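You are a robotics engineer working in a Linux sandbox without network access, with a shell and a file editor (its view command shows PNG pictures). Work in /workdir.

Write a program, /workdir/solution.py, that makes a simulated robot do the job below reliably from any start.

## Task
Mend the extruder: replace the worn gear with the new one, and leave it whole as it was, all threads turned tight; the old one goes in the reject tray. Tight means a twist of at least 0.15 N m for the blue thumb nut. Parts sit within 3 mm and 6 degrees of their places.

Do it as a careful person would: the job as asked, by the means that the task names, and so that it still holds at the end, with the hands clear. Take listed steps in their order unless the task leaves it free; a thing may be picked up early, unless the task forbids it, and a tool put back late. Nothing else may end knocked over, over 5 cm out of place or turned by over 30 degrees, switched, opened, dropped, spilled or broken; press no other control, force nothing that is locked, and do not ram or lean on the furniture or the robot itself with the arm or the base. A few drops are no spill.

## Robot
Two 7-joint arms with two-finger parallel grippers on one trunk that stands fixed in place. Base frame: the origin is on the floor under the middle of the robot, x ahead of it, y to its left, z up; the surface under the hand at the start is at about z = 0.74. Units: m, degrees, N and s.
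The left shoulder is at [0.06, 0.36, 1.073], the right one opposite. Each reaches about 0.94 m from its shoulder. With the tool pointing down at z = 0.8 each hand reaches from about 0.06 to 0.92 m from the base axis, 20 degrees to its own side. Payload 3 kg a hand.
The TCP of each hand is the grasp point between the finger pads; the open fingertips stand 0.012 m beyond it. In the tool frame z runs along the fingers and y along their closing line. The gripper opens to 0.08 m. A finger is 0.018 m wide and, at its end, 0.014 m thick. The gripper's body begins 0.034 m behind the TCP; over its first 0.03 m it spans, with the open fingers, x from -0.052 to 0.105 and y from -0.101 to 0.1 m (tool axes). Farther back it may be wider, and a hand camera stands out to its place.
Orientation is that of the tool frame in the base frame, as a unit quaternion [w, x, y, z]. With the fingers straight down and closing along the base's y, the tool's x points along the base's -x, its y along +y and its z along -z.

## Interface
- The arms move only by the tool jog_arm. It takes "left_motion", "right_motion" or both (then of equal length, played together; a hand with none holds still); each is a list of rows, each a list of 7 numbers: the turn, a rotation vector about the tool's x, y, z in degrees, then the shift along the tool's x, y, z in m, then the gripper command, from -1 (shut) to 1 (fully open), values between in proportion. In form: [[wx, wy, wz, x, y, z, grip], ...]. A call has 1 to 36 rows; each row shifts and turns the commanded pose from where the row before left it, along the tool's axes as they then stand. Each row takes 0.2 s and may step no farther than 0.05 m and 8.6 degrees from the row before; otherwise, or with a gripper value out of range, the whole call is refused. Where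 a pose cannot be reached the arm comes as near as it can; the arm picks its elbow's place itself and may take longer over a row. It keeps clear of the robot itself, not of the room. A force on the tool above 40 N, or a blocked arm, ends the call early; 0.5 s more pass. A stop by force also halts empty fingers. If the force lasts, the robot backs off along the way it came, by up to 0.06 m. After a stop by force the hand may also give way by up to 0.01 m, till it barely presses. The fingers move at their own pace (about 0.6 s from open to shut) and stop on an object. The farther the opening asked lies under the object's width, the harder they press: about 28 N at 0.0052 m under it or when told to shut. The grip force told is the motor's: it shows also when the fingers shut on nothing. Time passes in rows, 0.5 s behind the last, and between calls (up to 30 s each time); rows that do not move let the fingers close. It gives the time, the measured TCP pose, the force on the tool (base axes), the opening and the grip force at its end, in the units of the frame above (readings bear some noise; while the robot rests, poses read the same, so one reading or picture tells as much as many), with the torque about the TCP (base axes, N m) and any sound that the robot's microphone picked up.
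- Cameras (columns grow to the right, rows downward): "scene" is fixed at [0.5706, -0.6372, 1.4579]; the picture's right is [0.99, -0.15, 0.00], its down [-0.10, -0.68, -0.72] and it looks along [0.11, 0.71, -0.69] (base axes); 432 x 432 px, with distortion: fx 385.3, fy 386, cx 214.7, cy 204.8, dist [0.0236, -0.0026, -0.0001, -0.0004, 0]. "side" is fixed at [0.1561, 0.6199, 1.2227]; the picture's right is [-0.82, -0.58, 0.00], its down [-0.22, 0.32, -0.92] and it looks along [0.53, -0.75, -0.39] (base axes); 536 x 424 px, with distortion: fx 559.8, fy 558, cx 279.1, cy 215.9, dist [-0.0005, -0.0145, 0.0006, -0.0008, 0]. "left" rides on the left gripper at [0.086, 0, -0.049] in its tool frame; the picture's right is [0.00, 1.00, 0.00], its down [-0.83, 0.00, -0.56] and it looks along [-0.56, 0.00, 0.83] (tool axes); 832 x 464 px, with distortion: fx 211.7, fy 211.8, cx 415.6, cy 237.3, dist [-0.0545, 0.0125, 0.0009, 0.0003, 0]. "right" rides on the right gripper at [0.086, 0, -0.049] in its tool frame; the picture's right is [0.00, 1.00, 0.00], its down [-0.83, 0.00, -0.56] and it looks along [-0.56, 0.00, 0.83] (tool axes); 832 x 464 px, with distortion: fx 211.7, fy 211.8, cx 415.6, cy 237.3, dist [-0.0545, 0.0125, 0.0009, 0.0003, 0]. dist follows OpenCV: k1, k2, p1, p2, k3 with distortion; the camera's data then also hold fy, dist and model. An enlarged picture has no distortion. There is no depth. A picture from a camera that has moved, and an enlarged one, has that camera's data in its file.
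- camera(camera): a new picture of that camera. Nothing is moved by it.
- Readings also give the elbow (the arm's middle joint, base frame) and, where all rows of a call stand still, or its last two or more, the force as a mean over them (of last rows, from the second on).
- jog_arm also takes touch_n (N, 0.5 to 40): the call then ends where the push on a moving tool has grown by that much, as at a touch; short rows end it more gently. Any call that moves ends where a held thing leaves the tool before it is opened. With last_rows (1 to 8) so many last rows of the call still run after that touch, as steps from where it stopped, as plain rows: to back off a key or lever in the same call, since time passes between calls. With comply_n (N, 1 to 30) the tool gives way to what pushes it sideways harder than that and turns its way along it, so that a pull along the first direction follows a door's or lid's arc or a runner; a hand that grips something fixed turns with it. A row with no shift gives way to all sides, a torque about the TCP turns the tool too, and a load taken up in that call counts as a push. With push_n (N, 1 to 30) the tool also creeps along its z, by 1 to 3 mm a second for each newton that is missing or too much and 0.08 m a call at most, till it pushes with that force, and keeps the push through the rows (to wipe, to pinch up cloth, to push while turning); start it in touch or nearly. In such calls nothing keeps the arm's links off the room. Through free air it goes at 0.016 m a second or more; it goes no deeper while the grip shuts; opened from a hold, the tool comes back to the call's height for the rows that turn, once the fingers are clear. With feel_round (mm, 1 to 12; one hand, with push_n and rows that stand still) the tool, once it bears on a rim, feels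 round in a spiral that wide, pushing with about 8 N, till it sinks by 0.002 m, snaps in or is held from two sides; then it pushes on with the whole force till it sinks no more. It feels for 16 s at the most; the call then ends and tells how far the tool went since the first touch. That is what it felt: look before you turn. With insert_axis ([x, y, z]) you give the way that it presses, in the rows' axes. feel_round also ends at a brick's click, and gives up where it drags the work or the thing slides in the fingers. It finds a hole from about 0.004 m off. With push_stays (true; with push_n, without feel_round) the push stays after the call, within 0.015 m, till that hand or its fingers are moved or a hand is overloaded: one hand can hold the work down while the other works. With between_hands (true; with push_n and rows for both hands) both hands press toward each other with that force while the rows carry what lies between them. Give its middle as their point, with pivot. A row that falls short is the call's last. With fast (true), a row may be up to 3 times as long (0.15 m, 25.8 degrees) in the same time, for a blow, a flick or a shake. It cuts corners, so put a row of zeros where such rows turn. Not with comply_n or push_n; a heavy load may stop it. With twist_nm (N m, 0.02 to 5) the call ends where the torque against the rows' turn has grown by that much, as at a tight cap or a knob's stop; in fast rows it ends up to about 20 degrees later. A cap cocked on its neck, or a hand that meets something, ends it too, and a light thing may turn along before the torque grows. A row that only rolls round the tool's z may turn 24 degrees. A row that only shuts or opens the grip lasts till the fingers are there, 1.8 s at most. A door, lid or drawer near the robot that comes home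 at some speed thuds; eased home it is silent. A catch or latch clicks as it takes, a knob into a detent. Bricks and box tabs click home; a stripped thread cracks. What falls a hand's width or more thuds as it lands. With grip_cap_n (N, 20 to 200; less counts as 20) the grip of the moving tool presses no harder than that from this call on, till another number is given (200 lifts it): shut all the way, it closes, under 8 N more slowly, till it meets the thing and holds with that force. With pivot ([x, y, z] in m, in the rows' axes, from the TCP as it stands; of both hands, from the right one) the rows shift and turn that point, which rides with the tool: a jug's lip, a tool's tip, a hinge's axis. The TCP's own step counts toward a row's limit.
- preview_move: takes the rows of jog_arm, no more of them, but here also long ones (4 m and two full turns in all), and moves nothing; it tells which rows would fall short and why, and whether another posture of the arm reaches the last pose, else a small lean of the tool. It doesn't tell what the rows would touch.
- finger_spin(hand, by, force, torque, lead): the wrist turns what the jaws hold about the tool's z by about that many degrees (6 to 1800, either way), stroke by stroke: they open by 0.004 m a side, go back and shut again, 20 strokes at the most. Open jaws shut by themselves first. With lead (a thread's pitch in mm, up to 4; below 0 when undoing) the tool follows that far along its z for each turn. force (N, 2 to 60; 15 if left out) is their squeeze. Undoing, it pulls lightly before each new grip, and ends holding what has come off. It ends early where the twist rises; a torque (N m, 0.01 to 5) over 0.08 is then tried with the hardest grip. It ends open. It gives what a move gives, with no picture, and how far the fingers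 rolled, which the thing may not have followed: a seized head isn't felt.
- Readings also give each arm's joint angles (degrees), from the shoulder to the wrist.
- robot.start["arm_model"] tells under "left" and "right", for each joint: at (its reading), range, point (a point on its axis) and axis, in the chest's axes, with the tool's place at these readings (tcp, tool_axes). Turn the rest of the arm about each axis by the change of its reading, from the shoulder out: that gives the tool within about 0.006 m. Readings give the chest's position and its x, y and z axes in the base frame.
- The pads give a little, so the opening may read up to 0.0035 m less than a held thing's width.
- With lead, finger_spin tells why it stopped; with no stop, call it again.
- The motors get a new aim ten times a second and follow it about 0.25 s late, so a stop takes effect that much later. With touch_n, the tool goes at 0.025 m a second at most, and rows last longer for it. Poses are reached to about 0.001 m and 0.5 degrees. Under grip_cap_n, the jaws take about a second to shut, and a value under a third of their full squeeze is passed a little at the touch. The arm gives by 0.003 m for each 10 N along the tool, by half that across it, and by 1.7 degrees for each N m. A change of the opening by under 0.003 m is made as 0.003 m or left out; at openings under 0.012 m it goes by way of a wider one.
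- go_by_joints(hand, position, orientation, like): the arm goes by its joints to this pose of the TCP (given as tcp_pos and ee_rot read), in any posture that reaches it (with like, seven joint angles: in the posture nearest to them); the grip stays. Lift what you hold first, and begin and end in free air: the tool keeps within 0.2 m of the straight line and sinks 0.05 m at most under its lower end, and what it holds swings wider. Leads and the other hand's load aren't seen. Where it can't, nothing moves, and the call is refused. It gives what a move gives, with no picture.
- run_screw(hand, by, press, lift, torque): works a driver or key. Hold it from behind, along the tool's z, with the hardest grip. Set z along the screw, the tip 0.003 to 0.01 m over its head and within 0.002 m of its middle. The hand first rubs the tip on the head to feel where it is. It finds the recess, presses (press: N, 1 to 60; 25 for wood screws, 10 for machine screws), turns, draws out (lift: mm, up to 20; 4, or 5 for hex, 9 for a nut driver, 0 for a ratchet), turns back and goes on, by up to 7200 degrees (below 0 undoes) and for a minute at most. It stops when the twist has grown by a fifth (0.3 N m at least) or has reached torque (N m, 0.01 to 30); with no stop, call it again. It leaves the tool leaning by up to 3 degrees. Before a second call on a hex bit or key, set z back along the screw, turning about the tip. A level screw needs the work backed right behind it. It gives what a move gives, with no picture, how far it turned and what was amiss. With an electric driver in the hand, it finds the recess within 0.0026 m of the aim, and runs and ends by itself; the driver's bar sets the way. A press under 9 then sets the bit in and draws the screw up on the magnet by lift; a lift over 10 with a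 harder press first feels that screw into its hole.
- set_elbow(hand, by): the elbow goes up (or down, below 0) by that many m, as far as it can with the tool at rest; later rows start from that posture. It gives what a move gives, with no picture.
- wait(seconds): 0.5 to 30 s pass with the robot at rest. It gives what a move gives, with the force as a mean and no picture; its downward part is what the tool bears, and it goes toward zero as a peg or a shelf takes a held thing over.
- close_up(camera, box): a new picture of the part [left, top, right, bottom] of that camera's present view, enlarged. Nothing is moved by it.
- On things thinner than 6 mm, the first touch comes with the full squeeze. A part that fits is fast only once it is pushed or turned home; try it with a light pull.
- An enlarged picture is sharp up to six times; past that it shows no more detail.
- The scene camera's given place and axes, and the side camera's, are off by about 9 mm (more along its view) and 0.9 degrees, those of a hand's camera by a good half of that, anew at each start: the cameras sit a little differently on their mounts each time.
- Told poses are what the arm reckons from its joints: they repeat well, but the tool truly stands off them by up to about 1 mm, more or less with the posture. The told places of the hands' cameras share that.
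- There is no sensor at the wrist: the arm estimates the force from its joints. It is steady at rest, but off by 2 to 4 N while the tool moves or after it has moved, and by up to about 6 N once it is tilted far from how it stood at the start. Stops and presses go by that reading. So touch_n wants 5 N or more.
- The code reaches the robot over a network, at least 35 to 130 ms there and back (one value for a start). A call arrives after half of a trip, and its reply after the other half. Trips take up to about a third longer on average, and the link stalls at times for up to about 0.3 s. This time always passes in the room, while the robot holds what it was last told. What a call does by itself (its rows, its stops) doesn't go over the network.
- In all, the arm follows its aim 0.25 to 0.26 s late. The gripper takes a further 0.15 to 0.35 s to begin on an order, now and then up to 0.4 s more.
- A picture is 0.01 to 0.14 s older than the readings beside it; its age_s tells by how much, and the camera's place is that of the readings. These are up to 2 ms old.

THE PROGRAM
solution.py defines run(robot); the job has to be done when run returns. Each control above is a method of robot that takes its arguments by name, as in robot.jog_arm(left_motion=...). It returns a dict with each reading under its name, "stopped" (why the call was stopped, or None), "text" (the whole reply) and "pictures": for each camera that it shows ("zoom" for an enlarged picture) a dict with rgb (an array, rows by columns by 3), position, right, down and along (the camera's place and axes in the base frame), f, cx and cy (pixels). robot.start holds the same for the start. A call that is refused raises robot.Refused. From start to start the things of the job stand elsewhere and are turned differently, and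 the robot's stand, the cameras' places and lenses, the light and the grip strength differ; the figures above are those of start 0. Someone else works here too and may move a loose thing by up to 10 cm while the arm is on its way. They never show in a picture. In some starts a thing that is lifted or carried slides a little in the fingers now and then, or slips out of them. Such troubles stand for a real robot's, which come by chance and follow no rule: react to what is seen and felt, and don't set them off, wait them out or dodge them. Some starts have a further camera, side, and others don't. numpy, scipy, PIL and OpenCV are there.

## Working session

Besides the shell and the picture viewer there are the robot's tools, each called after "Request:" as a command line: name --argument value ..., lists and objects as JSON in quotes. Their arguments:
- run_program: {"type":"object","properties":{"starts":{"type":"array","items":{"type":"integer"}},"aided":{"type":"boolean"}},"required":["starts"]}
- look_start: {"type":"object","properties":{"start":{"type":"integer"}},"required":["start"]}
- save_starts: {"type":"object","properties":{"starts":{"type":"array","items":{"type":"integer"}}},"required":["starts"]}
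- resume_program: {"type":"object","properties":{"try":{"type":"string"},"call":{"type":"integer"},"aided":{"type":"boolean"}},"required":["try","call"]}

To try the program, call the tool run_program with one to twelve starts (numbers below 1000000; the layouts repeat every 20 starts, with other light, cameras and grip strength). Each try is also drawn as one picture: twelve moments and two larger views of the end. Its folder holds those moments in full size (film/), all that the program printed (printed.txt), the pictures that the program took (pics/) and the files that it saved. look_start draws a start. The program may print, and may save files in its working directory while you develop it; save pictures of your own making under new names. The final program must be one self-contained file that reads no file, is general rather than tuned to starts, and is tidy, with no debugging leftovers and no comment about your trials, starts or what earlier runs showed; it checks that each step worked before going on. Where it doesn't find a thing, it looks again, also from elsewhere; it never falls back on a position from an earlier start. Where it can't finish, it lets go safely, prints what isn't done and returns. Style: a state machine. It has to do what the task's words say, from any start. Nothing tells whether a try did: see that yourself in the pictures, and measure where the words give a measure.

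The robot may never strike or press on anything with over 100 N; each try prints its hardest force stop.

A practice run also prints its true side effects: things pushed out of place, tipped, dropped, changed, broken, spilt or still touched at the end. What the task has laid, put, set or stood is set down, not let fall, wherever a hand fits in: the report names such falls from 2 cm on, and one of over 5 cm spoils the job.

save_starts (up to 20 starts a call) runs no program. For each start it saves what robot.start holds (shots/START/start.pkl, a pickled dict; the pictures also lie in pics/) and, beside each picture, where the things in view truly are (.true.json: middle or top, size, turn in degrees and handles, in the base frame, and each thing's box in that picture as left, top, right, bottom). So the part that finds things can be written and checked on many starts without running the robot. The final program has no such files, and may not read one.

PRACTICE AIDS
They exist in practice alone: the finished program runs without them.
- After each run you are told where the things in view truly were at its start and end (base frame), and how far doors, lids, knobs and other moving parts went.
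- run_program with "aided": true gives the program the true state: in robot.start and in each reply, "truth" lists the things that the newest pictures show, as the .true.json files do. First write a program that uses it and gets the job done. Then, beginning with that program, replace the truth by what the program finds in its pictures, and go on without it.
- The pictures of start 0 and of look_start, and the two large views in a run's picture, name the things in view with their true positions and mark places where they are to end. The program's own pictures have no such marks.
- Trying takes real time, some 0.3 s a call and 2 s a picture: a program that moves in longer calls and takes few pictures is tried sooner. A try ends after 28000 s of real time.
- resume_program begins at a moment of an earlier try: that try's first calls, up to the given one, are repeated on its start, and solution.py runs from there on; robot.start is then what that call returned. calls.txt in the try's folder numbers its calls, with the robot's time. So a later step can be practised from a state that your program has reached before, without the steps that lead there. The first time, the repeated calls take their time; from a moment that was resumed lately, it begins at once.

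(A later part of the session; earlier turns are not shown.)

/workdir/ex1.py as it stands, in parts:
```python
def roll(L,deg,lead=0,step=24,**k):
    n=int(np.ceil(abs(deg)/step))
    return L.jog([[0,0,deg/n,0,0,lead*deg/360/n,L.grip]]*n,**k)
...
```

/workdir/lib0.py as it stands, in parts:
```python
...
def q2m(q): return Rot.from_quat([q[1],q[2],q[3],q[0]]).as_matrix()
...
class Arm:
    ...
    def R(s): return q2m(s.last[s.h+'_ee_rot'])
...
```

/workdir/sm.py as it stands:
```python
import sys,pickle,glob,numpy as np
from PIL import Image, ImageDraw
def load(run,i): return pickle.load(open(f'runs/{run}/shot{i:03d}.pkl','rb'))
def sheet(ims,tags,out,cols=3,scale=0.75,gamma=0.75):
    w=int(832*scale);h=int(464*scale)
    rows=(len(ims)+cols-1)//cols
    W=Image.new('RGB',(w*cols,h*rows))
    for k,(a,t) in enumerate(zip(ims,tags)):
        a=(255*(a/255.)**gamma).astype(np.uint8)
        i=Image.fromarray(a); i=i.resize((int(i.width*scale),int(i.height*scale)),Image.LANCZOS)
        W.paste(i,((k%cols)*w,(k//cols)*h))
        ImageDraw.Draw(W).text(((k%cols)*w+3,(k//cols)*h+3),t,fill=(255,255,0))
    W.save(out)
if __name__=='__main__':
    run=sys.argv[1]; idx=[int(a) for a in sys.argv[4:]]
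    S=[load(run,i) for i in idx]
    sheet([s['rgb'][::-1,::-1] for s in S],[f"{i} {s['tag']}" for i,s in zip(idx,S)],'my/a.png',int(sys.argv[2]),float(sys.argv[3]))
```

View /workdir/my/b.png

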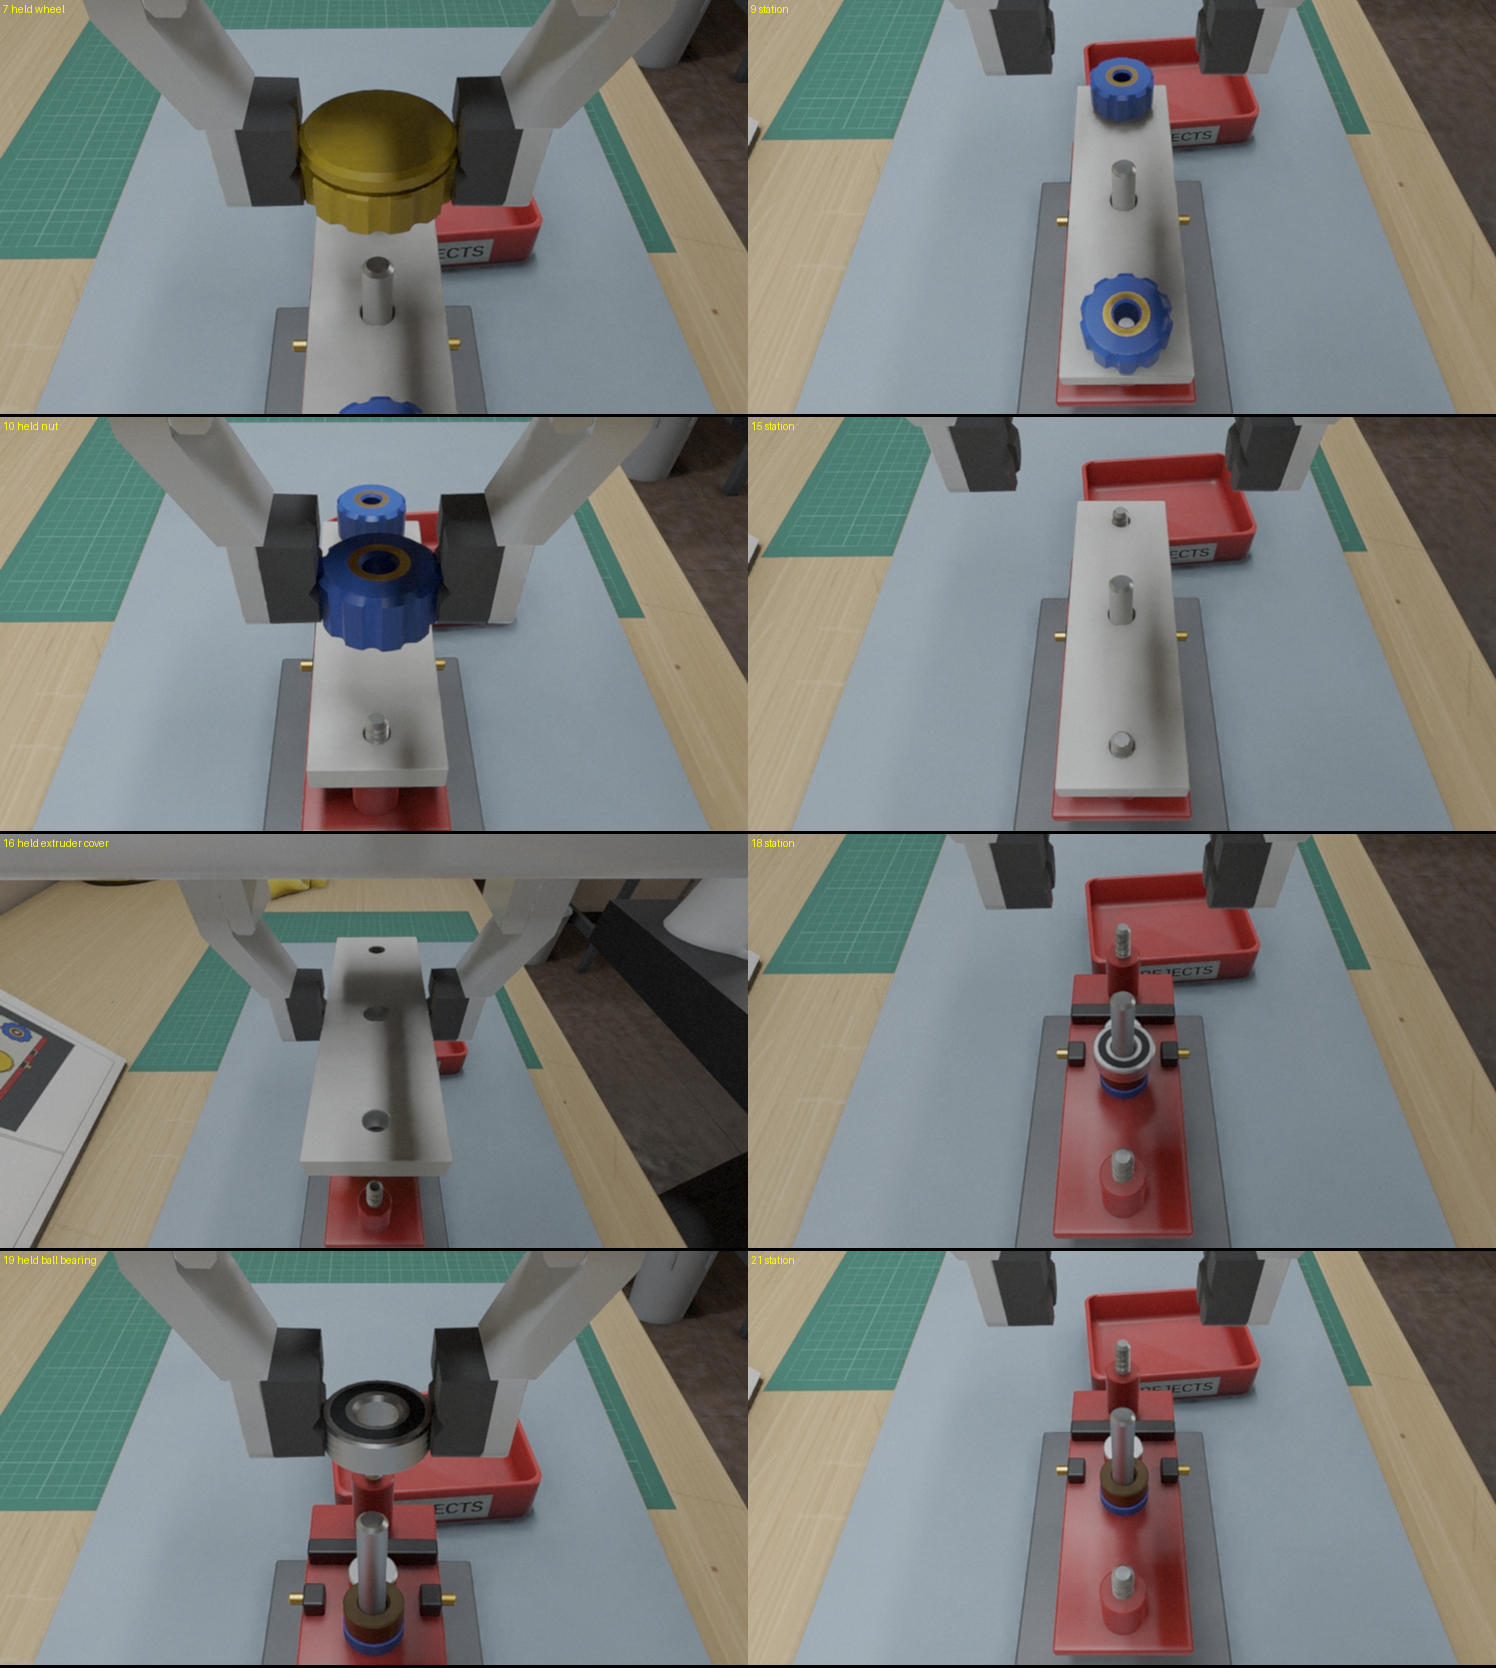

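View /workdir/my/a.png

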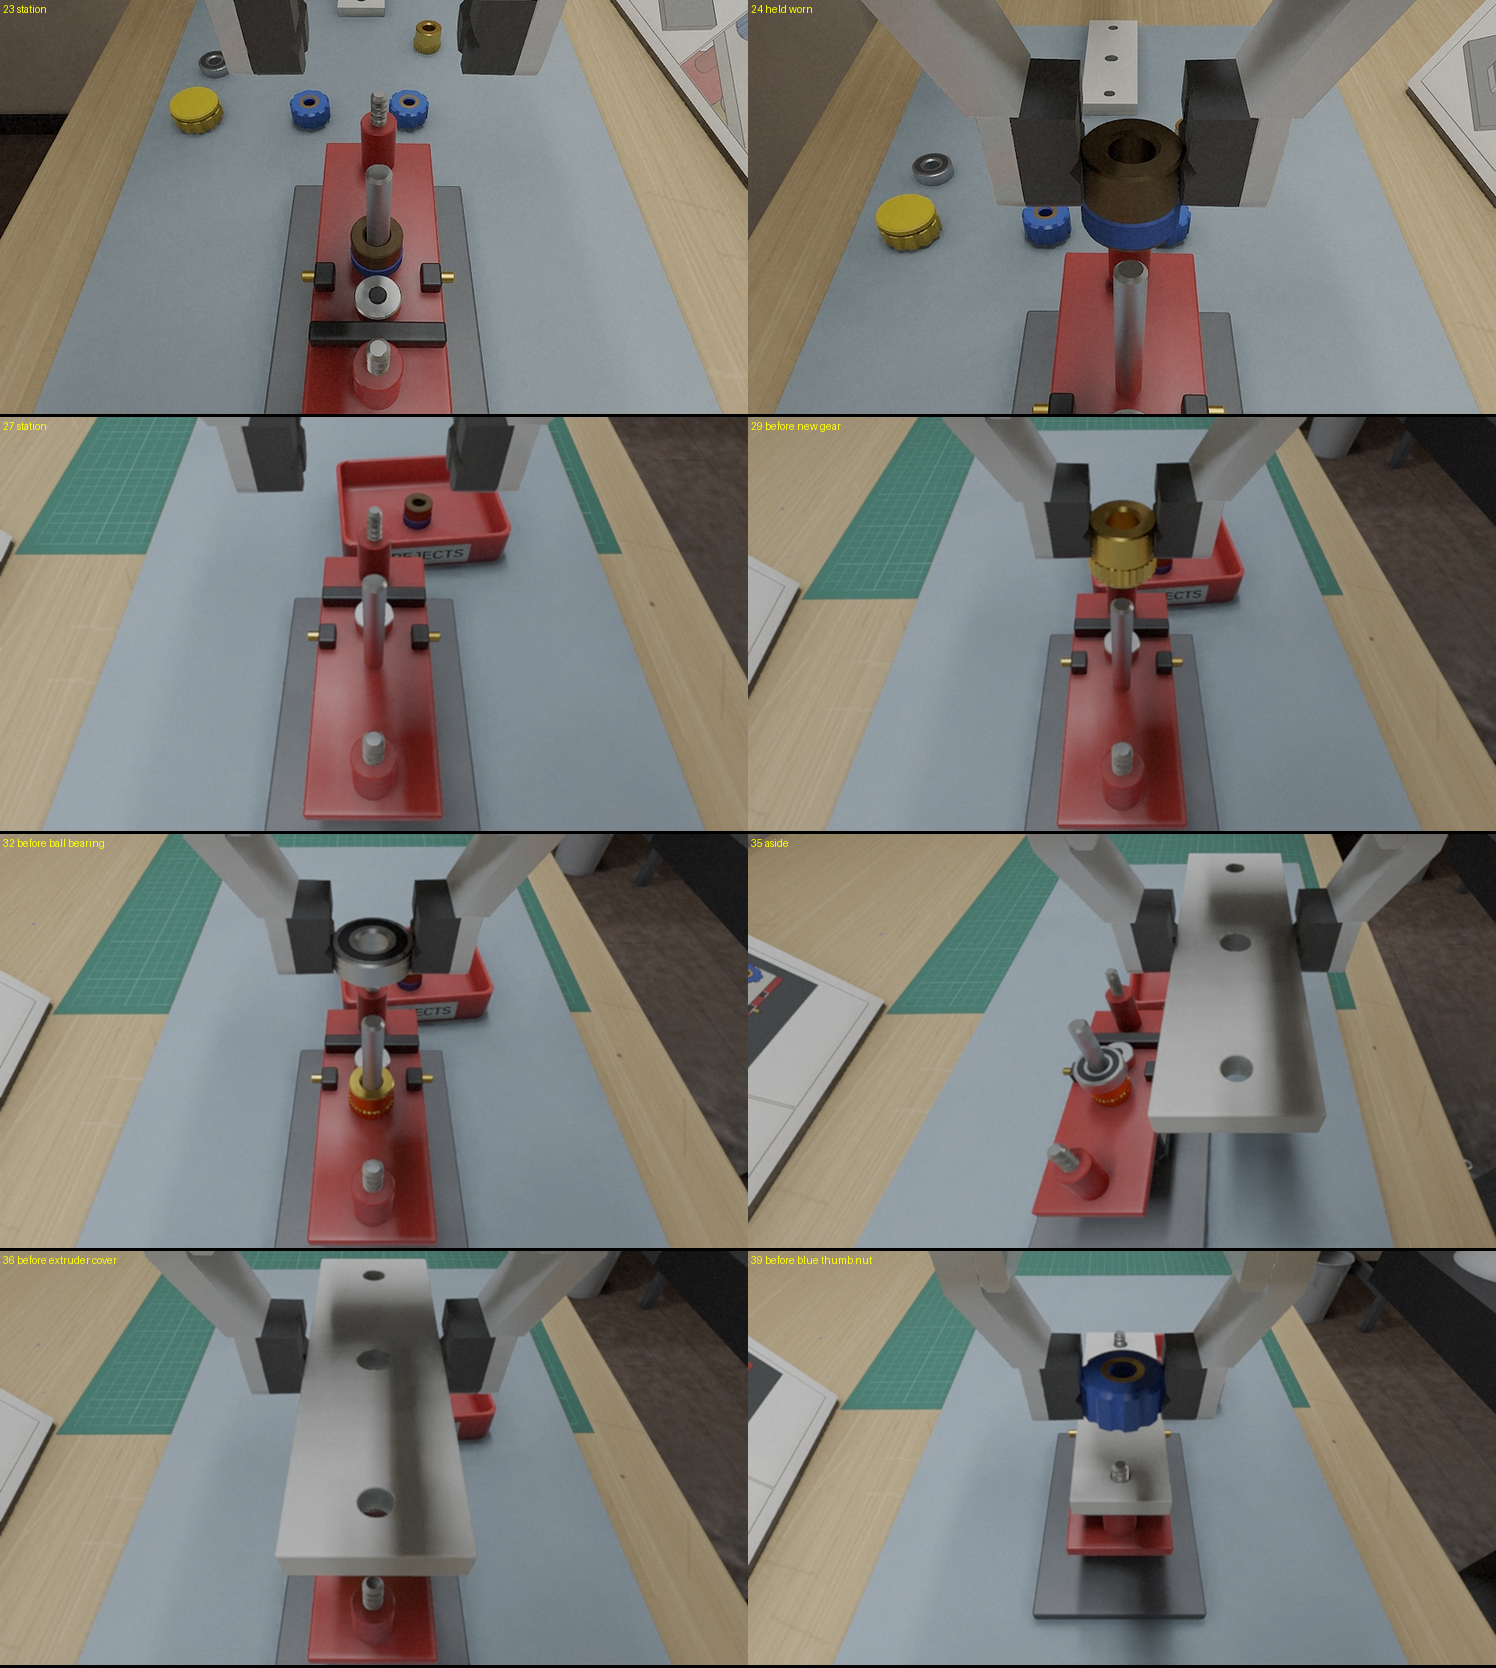

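```bash
cd /workdir; python3 - <<'E'
from sm import *
runs=['010_start0','010_start8']+['011_start%d'%i for i in (2,3,4,5,6,7,9,10,11,13,17)]
ims=[];tags=[]
for r in runs[:12]:
    s=load(r,1); ims.append(s['rgb'][::-1,::-1]); tags.append(r)
sheet(ims,tags,'my/a.png',3,0.62,1.0)
E
ls runs/010_start0 | head -20; ls runs/010_start0 | tail -8; grep -E "^(more|open|roll|first)" runs/010_start0/printed.txt | cut -c1-170 | head -30
```

```text
calls.txt
film
film.png
pics
printed.txt
shot001.pkl
shot002.pkl
shot003.pkl
shot004.pkl
shot005.pkl
shot006.pkl
shot007.pkl
shot008.pkl
shot009.pkl
shot010.pkl
shot011.pkl
shot012.pkl
shot013.pkl
shot014.pkl
shot015.pkl
shot031.pkl
shot032.pkl
shot033.pkl
shot034.pkl
shot035.pkl
shot036.pkl
shot037.pkl
solution.py
```

View /workdir/my/a.png

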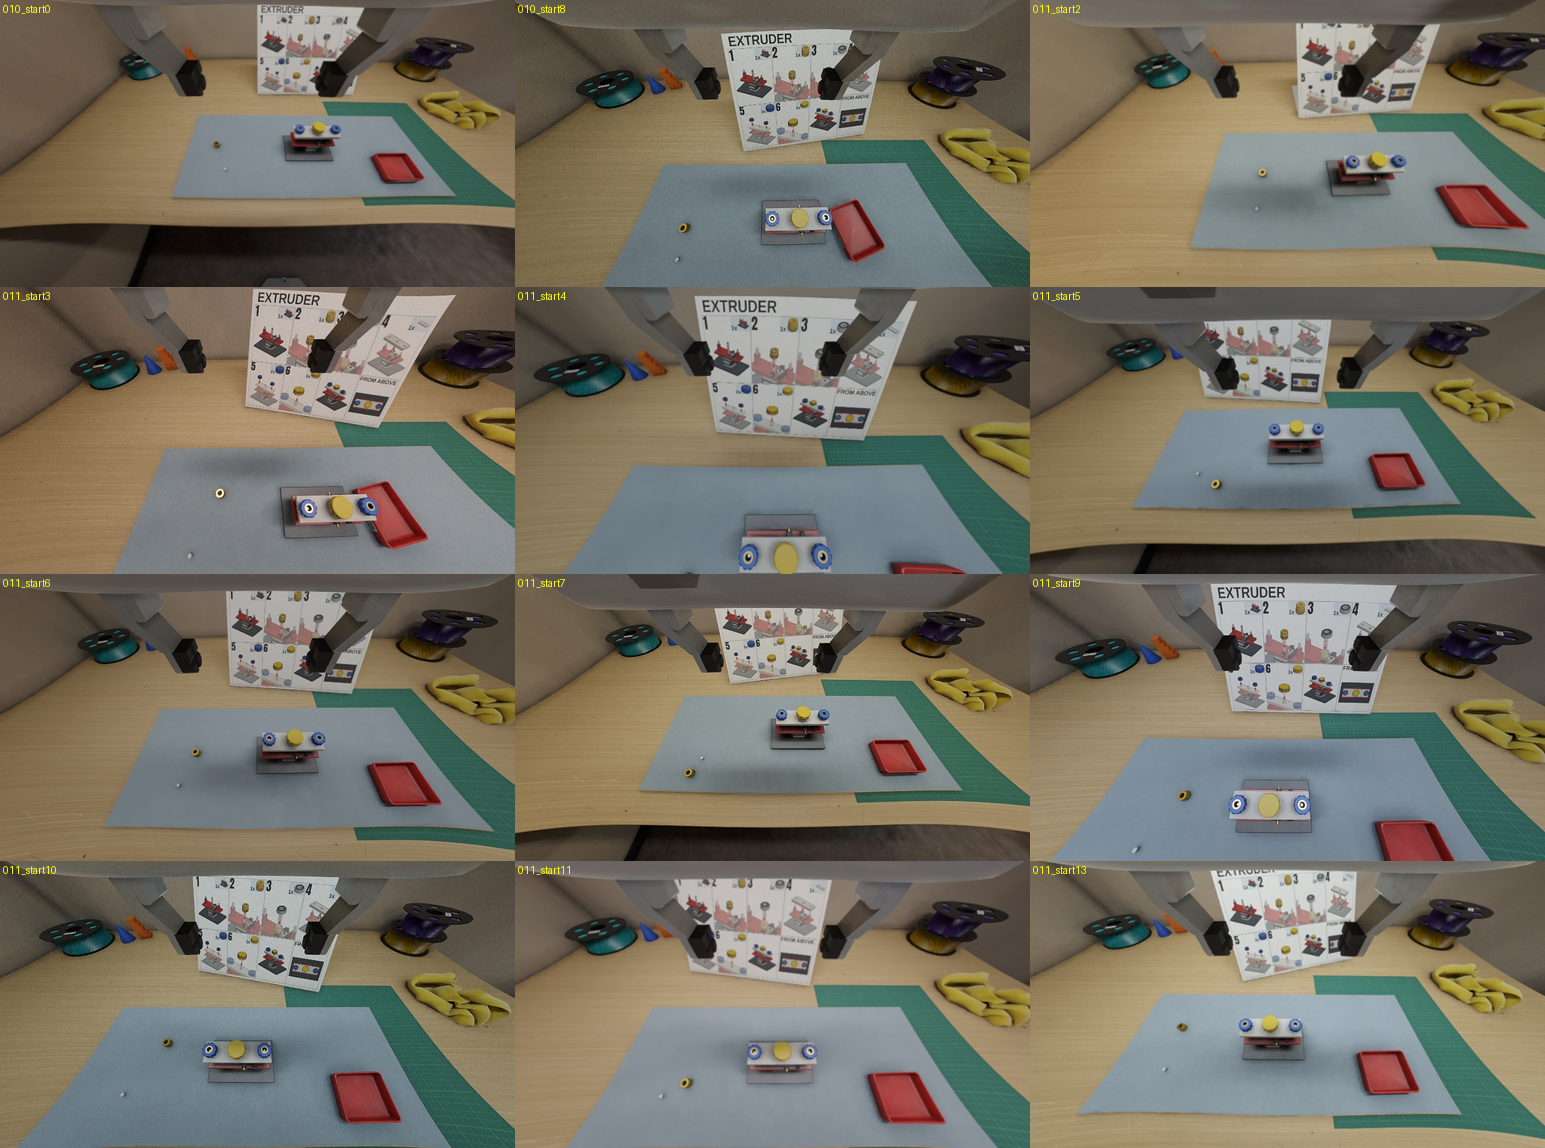

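```bash
cd /workdir; python3 - <<'E'
import pickle,numpy as np
from lib0 import q2m
np.set_printoptions(precision=3,suppress=True,linewidth=200)
for i in range(20):
    s=pickle.load(open(f'shots/{i}/start.pkl','rb'))
    for h in ('left','right'):
        p=s['pictures'][h]; R=q2m(s[h+'_ee_rot']); t=np.array(s[h+'_tcp_pos'])
        print(i,h[0],p['rgb'].shape[:2],p['f'],p['cx'],p['cy'],np.array(p.get('dist',[0]))[:2],R.T@(np.array(p['position'])-t),R.T@np.array(p['along']),R.T@np.array(p['right']))
E
```

```text
0 l (464, 832) 211.7 415.6 237.3 [-0.054  0.013] [ 0.086  0.    -0.049] [-0.561  0.001  0.828] [-0.001  1.    -0.002]
0 r (464, 832) 211.7 415.6 237.3 [-0.054  0.013] [ 0.085  0.001 -0.048] [-0.562  0.002  0.827] [ 0.001  1.    -0.002]
1 l (464, 832) 211.7 415.6 237.3 [-0.054  0.013] [ 0.086 -0.    -0.049] [-0.563  0.     0.827] [-0.001  1.    -0.001]
1 r (464, 832) 211.7 415.6 237.3 [-0.054  0.013] [ 0.086 -0.001 -0.049] [-0.563 -0.     0.826] [-0.001  1.    -0.   ]
2 l (464, 832) 211.7 415.6 237.3 [-0.054  0.013] [ 0.086 -0.    -0.049] [-0.561 -0.     0.828] [0. 1. 0.]
2 r (464, 832) 211.7 415.6 237.3 [-0.054  0.013] [ 0.085  0.001 -0.048] [-0.56  -0.001  0.828] [-0.001  1.     0.   ]
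3 l (464, 832) 211.7 415.6 237.3 [-0.054  0.013] [ 0.086 -0.    -0.049] [-0.562 -0.001  0.827] [-0.001  1.    -0.   ]
3 r (464, 832) 211.7 415.6 237.3 [-0.054  0.013] [ 0.085  0.    -0.049] [-0.563 -0.001  0.826] [-0.     1.     0.001]
4 l (464, 832) 211.7 415.6 237.3 [-0.054  0.013] [ 0.086  0.    -0.049] [-0.561  0.001  0.827] [-0.001  1.    -0.002]
4 r (464, 832) 211.7 415.6 237.3 [-0.054  0.013] [ 0.086 -0.001 -0.048] [-0.561  0.002  0.828] [ 0.     1.    -0.002]
5 l (464, 832) 211.7 415.6 237.3 [-0.054  0.013] [ 0.086  0.    -0.049] [-0.563  0.     0.826] [0. 1. 0.]
5 r (464, 832) 211.7 415.6 237.3 [-0.054  0.013] [ 0.088  0.    -0.048] [-0.563 -0.     0.826] [-0.001  1.    -0.   ]
6 l (464, 832) 211.7 415.6 237.3 [-0.054  0.013] [ 0.086  0.    -0.049] [-0.564 -0.     0.826] [-0.001  1.    -0.   ]
6 r (464, 832) 211.7 415.6 237.3 [-0.054  0.013] [ 0.087  0.    -0.048] [-0.563 -0.     0.826] [-0.001  1.    -0.   ]
7 l (464, 832) 211.7 415.6 237.3 [-0.054  0.013] [ 0.086  0.    -0.049] [-0.563 -0.     0.826] [0.001 1.    0.001]
7 r (464, 832) 211.7 415.6 237.3 [-0.054  0.013] [ 0.086  0.001 -0.048] [-0.563 -0.     0.827] [-0.001  1.    -0.001]
8 l (464, 832) 211.7 415.6 237.3 [-0.054  0.013] [ 0.086  0.    -0.049] [-0.562  0.     0.827] [-0.001  1.    -0.001]
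8 r (464, 832) 211.7 415.6 237.3 [-0.054  0.013] [ 0.087  0.001 -0.048] [-0.563 -0.001  0.827] [-0.001  1.     0.001]
9 l (464, 832) 211.7 415.6 237.3 [-0.054  0.013] [ 0.086  0.    -0.049] [-0.561  0.001  0.828] [ 0.001  1.    -0.   ]
9 r (464, 832) 211.7 415.6 237.3 [-0.054  0.013] [ 0.086 -0.002 -0.048] [-0.562  0.001  0.827] [ 0.001  1.    -0.001]
10 l (464, 832) 211.7 415.6 237.3 [-0.054  0.013] [ 0.086  0.    -0.049] [-0.563  0.001  0.826] [ 0.001  1.    -0.001]
10 r (464, 832) 211.7 415.6 237.3 [-0.054  0.013] [ 0.087  0.    -0.048] [-0.563  0.     0.826] [-0.  1. -0.]
11 l (464, 832) 211.7 415.6 237.3 [-0.054  0.013] [ 0.086  0.    -0.049] [-0.564 -0.     0.826] [0. 1. 0.]
11 r (464, 832) 211.7 415.6 237.3 [-0.054  0.013] [ 0.087 -0.002 -0.048] [-0.562 -0.001  0.827] [-0.     1.     0.001]
12 l (464, 832) 211.7 415.6 237.3 [-0.054  0.013] [ 0.086 -0.    -0.049] [-0.562 -0.001  0.827] [0.001 1.    0.001]
12 r (464, 832) 211.7 415.6 237.3 [-0.054  0.013] [ 0.086 -0.002 -0.048] [-0.562 -0.001  0.827] [-0.     1.     0.001]
13 l (464, 832) 211.7 415.6 237.3 [-0.054  0.013] [ 0.086  0.    -0.049] [-0.562 -0.     0.827] [-0.  1.  0.]
13 r (464, 832) 211.7 415.6 237.3 [-0.054  0.013] [ 0.087 -0.001 -0.048] [-0.563 -0.     0.826] [-0.001  1.     0.   ]
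14 l (464, 832) 211.7 415.6 237.3 [-0.054  0.013] [ 0.086  0.    -0.049] [-0.562  0.001  0.827] [ 0.001  1.    -0.   ]
14 r (464, 832) 211.7 415.6 237.3 [-0.054  0.013] [ 0.087  0.    -0.049] [-0.562 -0.     0.827] [0.    1.    0.001]
15 l (464, 832) 211.7 415.6 237.3 [-0.054  0.013] [ 0.086 -0.    -0.049] [-0.562 -0.     0.827] [-0.002  1.    -0.001]
15 r (464, 832) 211.7 415.6 237.3 [-0.054  0.013] [ 0.086 -0.001 -0.048] [-0.561 -0.002  0.828] [-0.001  1.     0.001]
16 l (464, 832) 211.7 415.6 237.3 [-0.054  0.013] [ 0.086 -0.    -0.049] [-0.563  0.     0.827] [-0.001  1.    -0.001]
16 r (464, 832) 211.7 415.6 237.3 [-0.054  0.013] [ 0.086 -0.002 -0.048] [-0.562  0.001  0.827] [ 0.001  1.    -0.   ]
17 l (464, 832) 211.7 415.6 237.3 [-0.054  0.013] [ 0.085  0.    -0.049] [-0.563  0.     0.826] [0. 1. 0.]
17 r (464, 832) 211.7 415.6 237.3 [-0.054  0.013] [ 0.085  0.001 -0.048] [-0.562  0.     0.827] [ 0.  1. -0.]
18 l (464, 832) 211.7 415.6 237.3 [-0.054  0.013] [ 0.086 -0.    -0.049] [-0.563 -0.001  0.826] [-0.001  1.     0.001]
18 r (464, 832) 211.7 415.6 237.3 [-0.054  0.013] [ 0.086 -0.001 -0.048] [-0.565 -0.003  0.825] [-0.002  1.     0.002]
19 l (464, 832) 211.7 415.6 237.3 [-0.054  0.013] [ 0.086 -0.    -0.048] [-0.561 -0.     0.828] [-0.001  1.     0.   ]
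19 r (464, 832) 211.7 415.6 237.3 [-0.054  0.013] [ 0.087 -0.001 -0.048] [-0.56  -0.001  0.828] [-0.001  1.     0.   ]
```

```bash
cd /workdir; python3 - <<'E'
from sm import *
import glob
def find(run,tag):
    for f in sorted(glob.glob(f'runs/{run}/shot*.pkl')):
        d=pickle.load(open(f,'rb'))
        if d['tag']==tag: return d
ims=[];tags=[]
for t in ('pick new gear','pick ball bearing','pick blue thumb nut','parked feed wheel','pick extruder cover','parked worn gear','all parked','tray'):
    s=find('011_start9',t); ims.append(s['rgb'][::-1,::-1]); tags.append(t)
sheet(ims,tags,'my/a.png',2,0.9,0.85)
E
```

```text
(no output)
```

View /workdir/my/a.png

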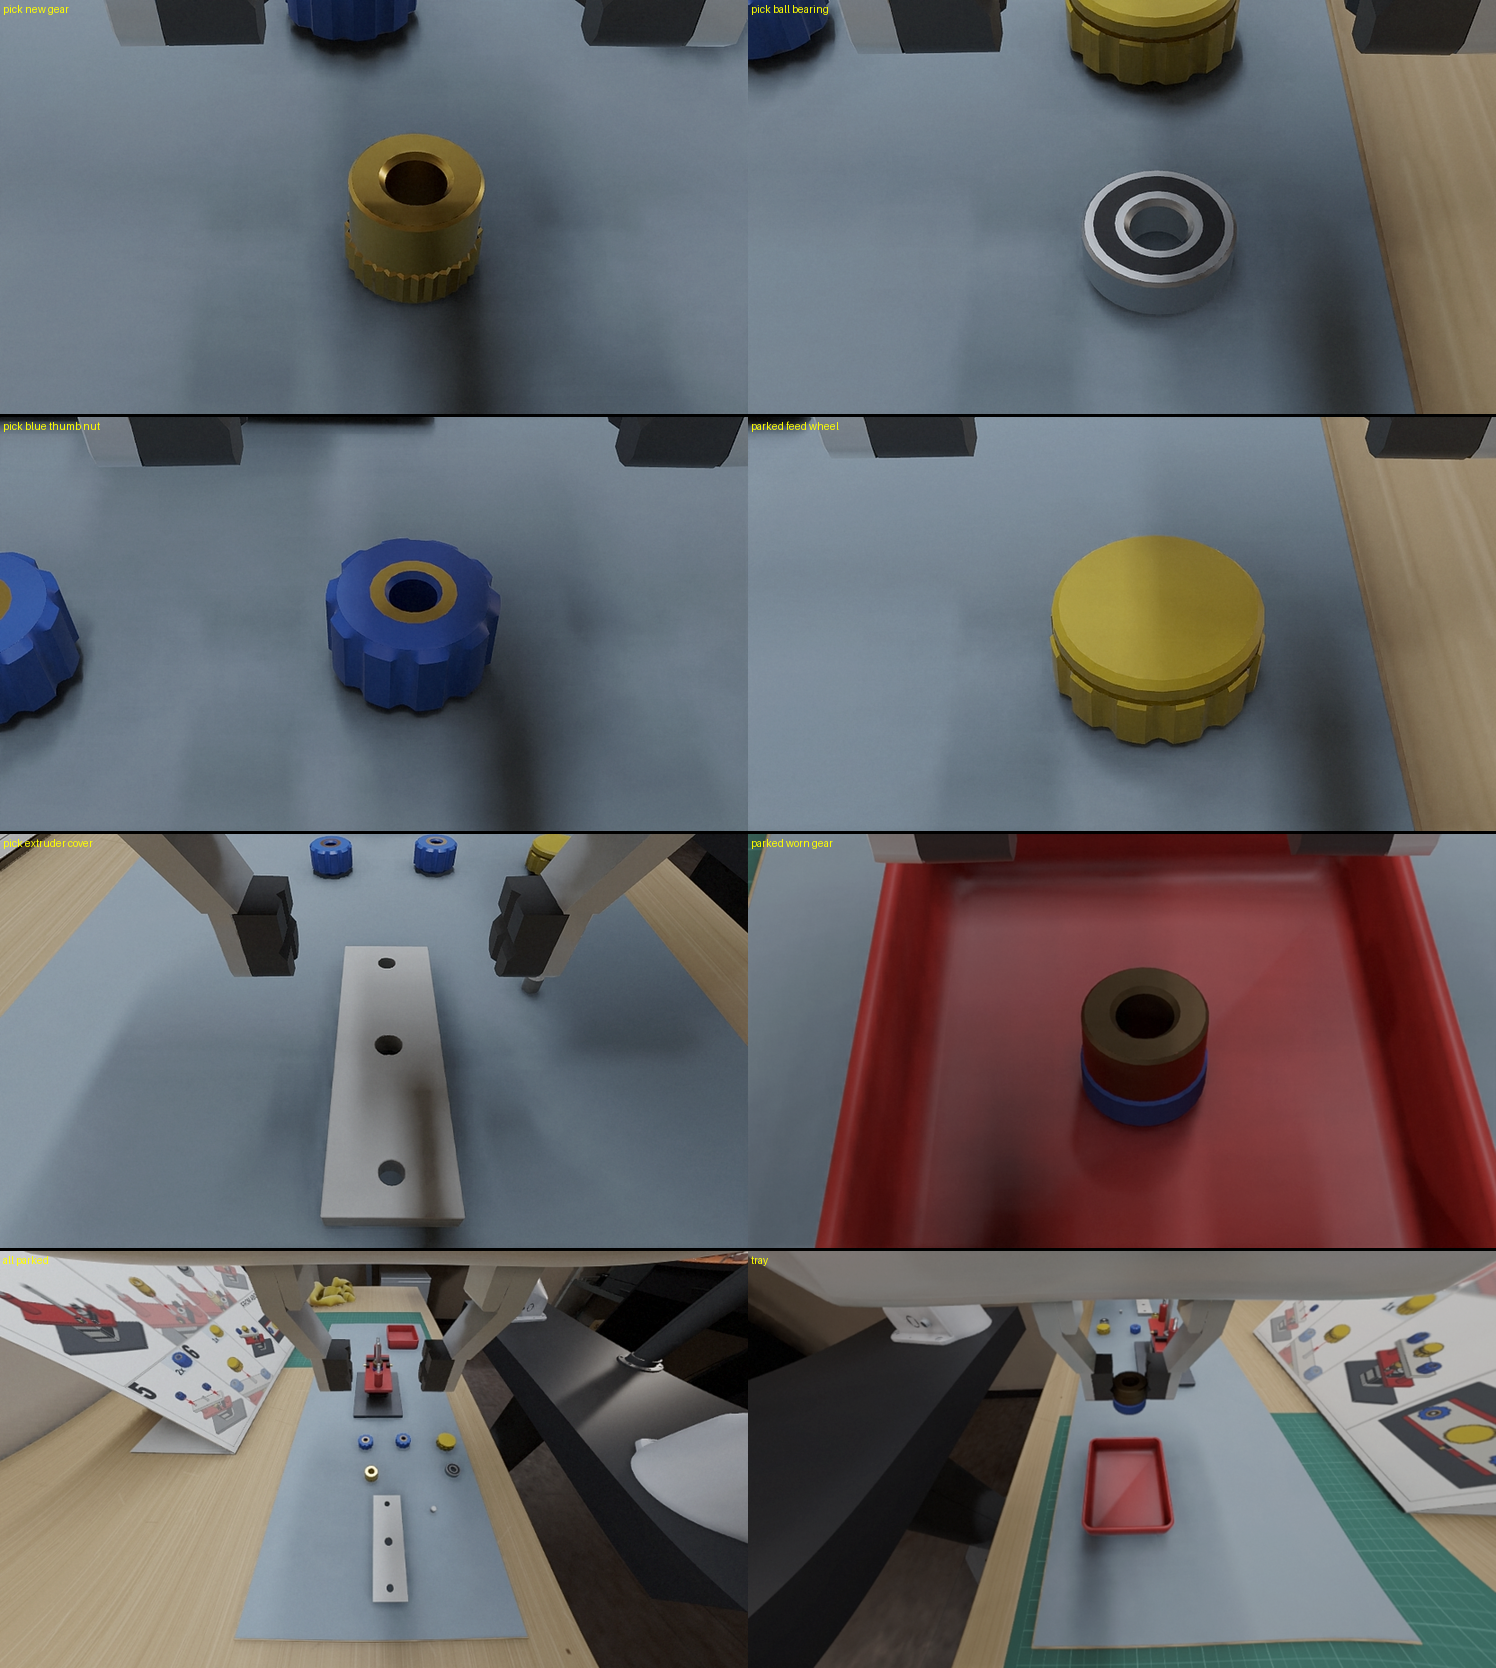

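```bash
mkdir -p /workdir/src; cd /workdir; cat > src/geom.py <<'E'
import cv2
import numpy as np
from scipy.spatial.transform import Rotation

MM = 1e-3
UP = np.array([0.0, 0.0, 1.0])


# ---------------------------------------------------------------- poses

def unit(v):
    return v / np.maximum(np.linalg.norm(v, axis=-1, keepdims=True), 1e-12)


def pose(shift=(0, 0, 0), turn=(0, 0, 0)):
    """4 x 4 transform from a shift and a rotation vector in degrees."""
    m = np.eye(4)
    m[:3, :3] = cv2.Rodrigues(np.radians(np.asarray(turn, float)))[0]
    m[:3, 3] = shift
    return m


def apply(m, points):
    return np.asarray(points) @ m[:3, :3].T + m[:3, 3]


def inverse(m):
    out = np.eye(4)
    out[:3, :3] = m[:3, :3].T
    out[:3, 3] = -m[:3, 3] @ m[:3, :3]
    return out


def nudged(m, x):
    """The pose m shifted by x[:3] and turned about its origin by x[3:6], in its parent's axes."""
    out = pose(turn=x[3:6]) @ m
    out[:3, 3] = m[:3, 3] + x[:3]
    return out


def heading(m):
    return np.degrees(np.arctan2(m[1, 0] - m[0, 1], m[0, 0] + m[1, 1]))


def tilt(m):
    return np.degrees(np.arccos(np.clip(m[2, 2], -1, 1)))


def wrap(angle, period=360):
    return (angle + period / 2) % period - period / 2


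# ---------------------------------------------------------------- shapes

# A tint is a mix of R, G and B that is higher on a solid than beside it.
RED, BLUE, YELLOW = (1, -0.5, -0.5), (-0.9, -0.1, 1), (0.7, 0.3, -1)
LIGHT, DARK, ANY = (0.4, 0.4, 0.4), (-0.4, -0.4, -0.4), (0, 0, 0)


class Solid:
    """A convex solid, given as a stack of polygons (mm), with points spread along its edges."""

    def __init__(self, rings, tint=ANY, weight=1.0):
        rings = np.asarray(rings, float) * MM
        ahead = np.roll(rings, -1, axis=1)
        along = ahead - rings
        sides = unit(np.cross(along[:-1] + along[1:], np.diff(rings, axis=0)))
        caps = unit(np.cross(along[[0, -1], 0], along[[0, -1], 1])) * [[-1], [1]]
        faces = np.concatenate([[caps[0] + 0 * rings[0]], sides, [caps[1] + 0 * rings[0]]])
        start, end, one, two = (np.concatenate([a.reshape(-1, 3), b.reshape(-1, 3)]) for a, b in (
            (rings, rings[:-1]), (ahead, rings[1:]), (faces[:-1], sides), (faces[1:], np.roll(sides, 1, axis=1))))
        counts = np.maximum(1, np.round(np.linalg.norm(end - start, axis=1) / 0.00171)).astype(int)
        edge = np.repeat(np.arange(len(counts)), counts if weight else 0)
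        share = (np.arange(len(edge)) - np.searchsorted(edge, edge) + 0.5) / counts[edge]
        self.points = start[edge] + share[:, None] * (end - start)[edge]
        self.tangents, self.one, self.two = unit(end - start)[edge], one[edge], two[edge]
        self.tints = np.tile(np.array(tint, float), (len(edge), 1))
        self.weights = np.full(len(edge), weight, float)
        self.corners = rings.reshape(-1, 3)
        normals = np.concatenate([caps, sides.reshape(-1, 3)])
        self.planes = np.column_stack([normals, -(normals @ self.corners.T).max(axis=1)])


def rectangle(x, y, z):
    return [(x[0], y[0], z), (x[1], y[0], z), (x[1], y[1], z), (x[0], y[1], z)]


def box(x, y, z, *look):
    """x, y and z are ranges; a single number stands for plus and minus that."""
    x, y = ((-v, v) if np.isscalar(v) else v for v in (x, y))
    return Solid([rectangle(x, y, level) for level in z], *look)


def lathe(profile, *look, at=(0, 0), facets=24):
    """A round solid from its (radius, height) pairs."""
    angles = np.arange(facets) * 2 * np.pi / facets
    circle = np.column_stack([np.cos(angles), np.sin(angles), 0 * angles]) * (1 + (np.pi / facets) ** 2 / 2)
    return Solid([circle * radius + [*at, height] for radius, height in profile], *look)


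def disc(radius, height, *look, **place):
    """A round mark or the mouth of a hole on a level face."""
    return lathe([(radius, height), (radius, height + 0.02)], *look, **place)


class Shape:
    """A rigid thing made of convex solids."""

    def __init__(self, *solids):
        self.solids = solids
        for name in ('points', 'tangents', 'one', 'two', 'tints', 'weights', 'corners', 'planes'):
            setattr(self, name, np.concatenate([getattr(s, name) for s in solids]))
        self.first_planes = np.cumsum([0] + [len(s.planes) for s in solids[:-1]])

    def hides(self, points, eye, margin):
        """Which of the points lie behind or in the shape, grown by margin, as seen from the eye."""
        near = self.planes[:, :3] @ points.T + self.planes[:, 3:] - margin
        far = (self.planes[:, :3] @ eye + self.planes[:, 3] - margin)[:, None]
        crossing = near / np.where(near == far, 1e-12, near - far)
        enter = np.where(near > 0, np.where(far > 0, 2, crossing), 0)
        leave = np.where(far > 0, crossing, 1)
        return (np.maximum.reduceat(enter, self.first_planes) < np.minimum.reduceat(leave, self.first_planes)).any(0)

    def distance(self, points):
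        """About how far each point is from the shape; below 0 inside."""
        heights = self.planes[:, :3] @ points.T + self.planes[:, 3:]
        return np.maximum.reduceat(heights, self.first_planes).min(axis=0)


# ---------------------------------------------------------------- pictures

class View:
    """An undistorted picture and the pose of the camera that took it."""

    def __init__(self, picture, correction=np.eye(4)):
        self.rgb = np.asarray(picture['rgb'], np.float32)
        self.f, self.centre = picture['f'], np.array([picture['cx'], picture['cy']])
        self.size = np.array(self.rgb.shape[1::-1])
        self.told = np.eye(4)
        self.told[:3] = np.column_stack([picture[k] for k in ('right', 'down', 'along', 'position')])
        self.told[:3, :3] = Rotation.from_matrix(self.told[:3, :3]).as_matrix()
        self.camera = self.told @ correction

    def pixels(self, points):
        """Where points, given in the camera's frame, fall in the picture."""
        return self.f * points[..., :2] / np.maximum(points[..., 2:], 1e-3) + self.centre

    def shows(self, pixels, border=3):
        return ((pixels > border) & (pixels < self.size - 1 - border)).all(axis=-1)


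def sample(image, pixels):
    return cv2.remap(image, pixels.astype(np.float32), None, cv2.INTER_LINEAR, borderMode=cv2.BORDER_REPLICATE)


def outline(view, shape, seen, blockers=()):
    """The edge points of a shape's outline that the view shows, and their outward normals in the picture.

    seen and the blockers' poses are in the camera's frame.
    """
    eye = inverse(seen)[:3, 3]
    rays = eye - shape.points
    index = np.flatnonzero((rays * shape.one).sum(1) * (rays * shape.two).sum(1) < 0)
    points = apply(seen, shape.points[index])
    keep = view.shows(view.pixels(points)) & (points[:, 2] > 0.02) & ~shape.hides(shape.points[index], eye, -0.05 * MM)
    for other, where in blockers:
        back = inverse(where)
        keep[keep] = ~other.hides(apply(back, points[keep]), back[:3, 3], 0.5 * MM)
    index = index[keep]
    normals = np.cross(shape.tangents[index], rays[index])
    normals *= np.sign((normals * (shape.one + shape.two)[index]).sum(1))[:, None]
    return index, unit((normals @ seen[:3, :3].T)[:, :2])


def falloff(slopes, tints):
    """How steeply each tint falls across an edge; without a tint, how steeply the colour changes."""
    tinted = -np.einsum('n...c,nc->n...', slopes, tints)
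    plain = np.linalg.norm(slopes, axis=-1) * 0.6
    return np.where(tints.any(axis=1).reshape(-1, *[1] * (tinted.ndim - 1)), tinted, plain)


class Match:
    """The edges in a picture that lie within reach (m) of a shape's outline."""

    def __init__(self, view, shape, seen, blockers, reach):
        self.view = view
        self.index, self.normals = outline(view, shape, seen, blockers)
        self.points, self.weights = shape.points[self.index], shape.weights[self.index]
        placed = apply(seen, self.points)
        pixels, self.scale = view.pixels(placed), placed[:, 2] / view.f
        self.edges, self.clarity = pixels, 0 * self.weights
        if len(pixels) == 0:
            return
        span = np.maximum(reach / self.scale, 2.0)
        steps = np.arange(-int(span.max()) - 4, int(span.max()) + 5)
        line = pixels[:, None] + steps[:, None] * self.normals[:, None]
        across = self.normals[:, None, ::-1] * [1.3, -1.3]
        colours = sum(sample(view.rgb, line + k * across) for k in (-1, 0, 1)) / 3
        slopes = cv2.filter2D(colours, -1, np.array([[-1, -3, -4, 0, 4, 3, 1]]) / 26)
        fall = falloff(slopes, shape.tints[self.index])
        peaks = (fall >= np.roll(fall, 1, 1)) & (fall > np.roll(fall, -1, 1)) & (abs(steps) <= span[:, None] + 0.5)
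        contrast = fall / (colours.mean(axis=2) + 30)
        merit = np.sqrt(np.clip(contrast, 0, 0.1)) * peaks * np.exp(-(steps / span[:, None]) ** 2)
        rows, best = np.arange(len(pixels)), merit.argmax(axis=1).clip(1, len(steps) - 2)
        before, top, after = (fall[rows, best + k] for k in (-1, 0, 1))
        offsets = steps[best] + np.clip((after - before) / np.maximum(2 * (2 * top - before - after), 1e-6), -1, 1)
        self.edges = pixels + offsets[:, None] * self.normals
        self.clarity = np.clip((contrast[rows, best] - 0.006) / 0.02, 0, 1) * (merit[rows, best] > 0)

    def misses(self, seen):
        """How far (m) the edges lie outside the outline at this pose."""
        return ((self.edges - self.view.pixels(apply(seen, self.points))) * self.normals).sum(1) * self.scale

    def support(self, seen):
        """The share of the outline that lies on an edge."""
        close = abs(self.misses(seen)) < 0.5 * MM + 0.7 * self.scale
        return (self.weights * self.clarity * close).sum() / max(self.weights.sum(), 15)


def adjust(layout, spread, reaches):
    """Find the parameters that lay outlines on edges.

    layout(x) lists (view, shape, pose in the camera's frame, blockers); spread tells how far each parameter
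    may stray from 0. Gives the parameters and the support of each outline.
    """
    spread = np.asarray(spread, float)
    free = np.flatnonzero(spread)
    x = np.zeros(len(spread))
    for reach in reaches:
        matches = [Match(*item, reach) for item in layout(x)]

        def misses(values):
            return np.concatenate([m.misses(item[2]) for m, item in zip(matches, layout(values))])

        miss = misses(x)
        slopes = np.column_stack([(misses(x + 1e-4 * spread * (np.arange(len(x)) == i)) - miss) / 1e-4 for i in free])
        trust = np.concatenate([m.weights * m.clarity / (0.6 * MM + m.scale) ** 2 for m in matches])
        blur = np.concatenate([0.15 * MM + 0.3 * m.scale for m in matches])
        step = np.zeros(len(free))
        for slack in reach * np.array([1, 0.5, 0.25, 0.12, 0.12]):
            weighted = slopes.T * trust / (1 + ((miss + slopes @ step) / (blur + slack)) ** 2) ** 2
            step = -np.linalg.solve(weighted @ slopes + np.eye(len(free)), weighted @ miss + x[free] / spread[free])
        x[free] += step * spread[free]
    return x, [m.support(item[2]) for m, item in zip(matches, layout(x))]


def search(view, shape, where, shifts, blockers, pitch):
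    """Score the shape's outline at its pose moved by each of the shifts (base frame), which lie pitch apart."""
    back = inverse(view.camera)
    seen = back @ where
    index, normals = outline(view, shape, seen, [(other, back @ at) for other, at in blockers])
    if len(index) < 15:
        return np.zeros(len(shifts))
    stride = 1 + len(index) // 120
    index, normals = index[::stride], normals[::stride]
    points = apply(seen, shape.points[index])
    width = max(0.8, 0.5 * pitch * view.f / points[:, 2].mean())
    soft = cv2.GaussianBlur(view.rgb, (0, 0), width)
    pixels = view.pixels(points[:, None] + shifts @ back[:3, :3].T)
    probe = normals[:, None] * width
    inner, outer = sample(soft, pixels - probe), sample(soft, pixels + probe)
    side = probe[..., ::-1] * [1, -1]
    askew = np.linalg.norm(sample(soft, pixels + side) - sample(soft, pixels - side), axis=-1) * 0.6
    contrast = (falloff(outer - inner, shape.tints[index]) - askew) / ((inner + outer).mean(axis=2) / 2 + 30)
    return shape.weights[index] @ (np.clip(contrast / 0.12, 0, 1) * view.shows(pixels)) / shape.weights[index].sum()
E
cat > dev.py <<'E'
import sys,pickle,glob
sys.path.insert(0,'/workdir/src')
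from geom import *
from PIL import Image, ImageDraw
np.set_printoptions(precision=2,suppress=True,linewidth=200)
RUNS=['010_start0','010_start8']+['011_start%d'%i for i in (1,3,4,5,6,7,9,10,11,17,2,13)]
def shots(run):
    return [pickle.load(open(f,'rb')) for f in sorted(glob.glob(f'/workdir/runs/{run}/shot*.pkl'))]
def undist(d):
    if 'dist' not in d: return d
    K=np.array([[d['f'],0,d['cx']],[0,d['fy'],d['cy']],[0,0,1]]); K2=K.copy(); K2[1,1]=d['f']
    e=dict(d); e['rgb']=cv2.undistort(d['rgb'],K,np.array(d['dist']),None,K2); del e['dist']; return e
def tr(d,name): return [t for t in d['truth'] if t['name']==name]
def overlay(view,items,crop=None,zoom=1,matches=True):
    img=(255*(view.rgb/255)**0.8).astype(np.uint8)
    img=cv2.resize(img,None,fx=zoom,fy=zoom,interpolation=cv2.INTER_CUBIC)
    for shape,seen,bl in items:
        m=Match(view,shape,seen,bl,0.001)
        px=view.pixels(apply(seen,m.points))
        ok=(abs(m.misses(seen))<0.5*MM+0.7*m.scale)&(m.clarity>0.5)
        for p,o in zip(px,ok):
            cv2.circle(img,tuple(np.round(((p+0.5)*zoom-0.5)*16).astype(int)),16,(0,255,0) if o else (255,0,255),-1,cv2.LINE_AA,4)
    if crop is not None:
        c=(np.array(crop)*zoom).astype(int); img=img[max(c[1],0):c[3],max(c[0],0):c[2]]
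    return img[::-1,::-1]
def sheet(ims,out='/workdir/my/a.png',cols=2,tags=None):
    w=max(i.shape[1] for i in ims);h=max(i.shape[0] for i in ims)
    W=Image.new('RGB',(w*cols,h*((len(ims)+cols-1)//cols)))
    for k,i in enumerate(ims):
        W.paste(Image.fromarray(np.ascontiguousarray(i)),(k%cols*w,k//cols*h))
        if tags: ImageDraw.Draw(W).text((k%cols*w+3,k//cols*h+3),str(tags[k]),fill=(255,255,0))
    W.save(out)
def toolpose(d):
    m=np.eye(4); m[:3,:3]=d['R']; m[:3,3]=d['tcp']; return m
E
cat > t1.py <<'E'
from dev import *
S=shots('011_start9')
ims=[]
for d in S:
    if d['tag']=='held wheel': ims.append(cv2.resize(d['rgb'][::-1,::-1][0:300,100:450],None,fx=2.2,fy=2.2,interpolation=cv2.INTER_CUBIC))
d=S[4]; ims.append(cv2.resize(d['rgb'][::-1,::-1][0:150,60:300],None,fx=3.2,fy=3.2,interpolation=cv2.INTER_CUBIC))
d=[d for d in S if d['tag']=='pick extruder cover'][0]; ims.append(cv2.resize(d['rgb'][::-1,::-1][0:200,100:400],None,fx=2.6,fy=2.6,interpolation=cv2.INTER_CUBIC))
d=S[5]; ims.append(cv2.resize(d['rgb'][::-1,::-1][0:200,130:430],None,fx=2.6,fy=2.6,interpolation=cv2.INTER_CUBIC))
sheet([(255*(i/255.)**0.6).astype(np.uint8) for i in ims])
E
python3 t1.py
```

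```text
(no output)
```

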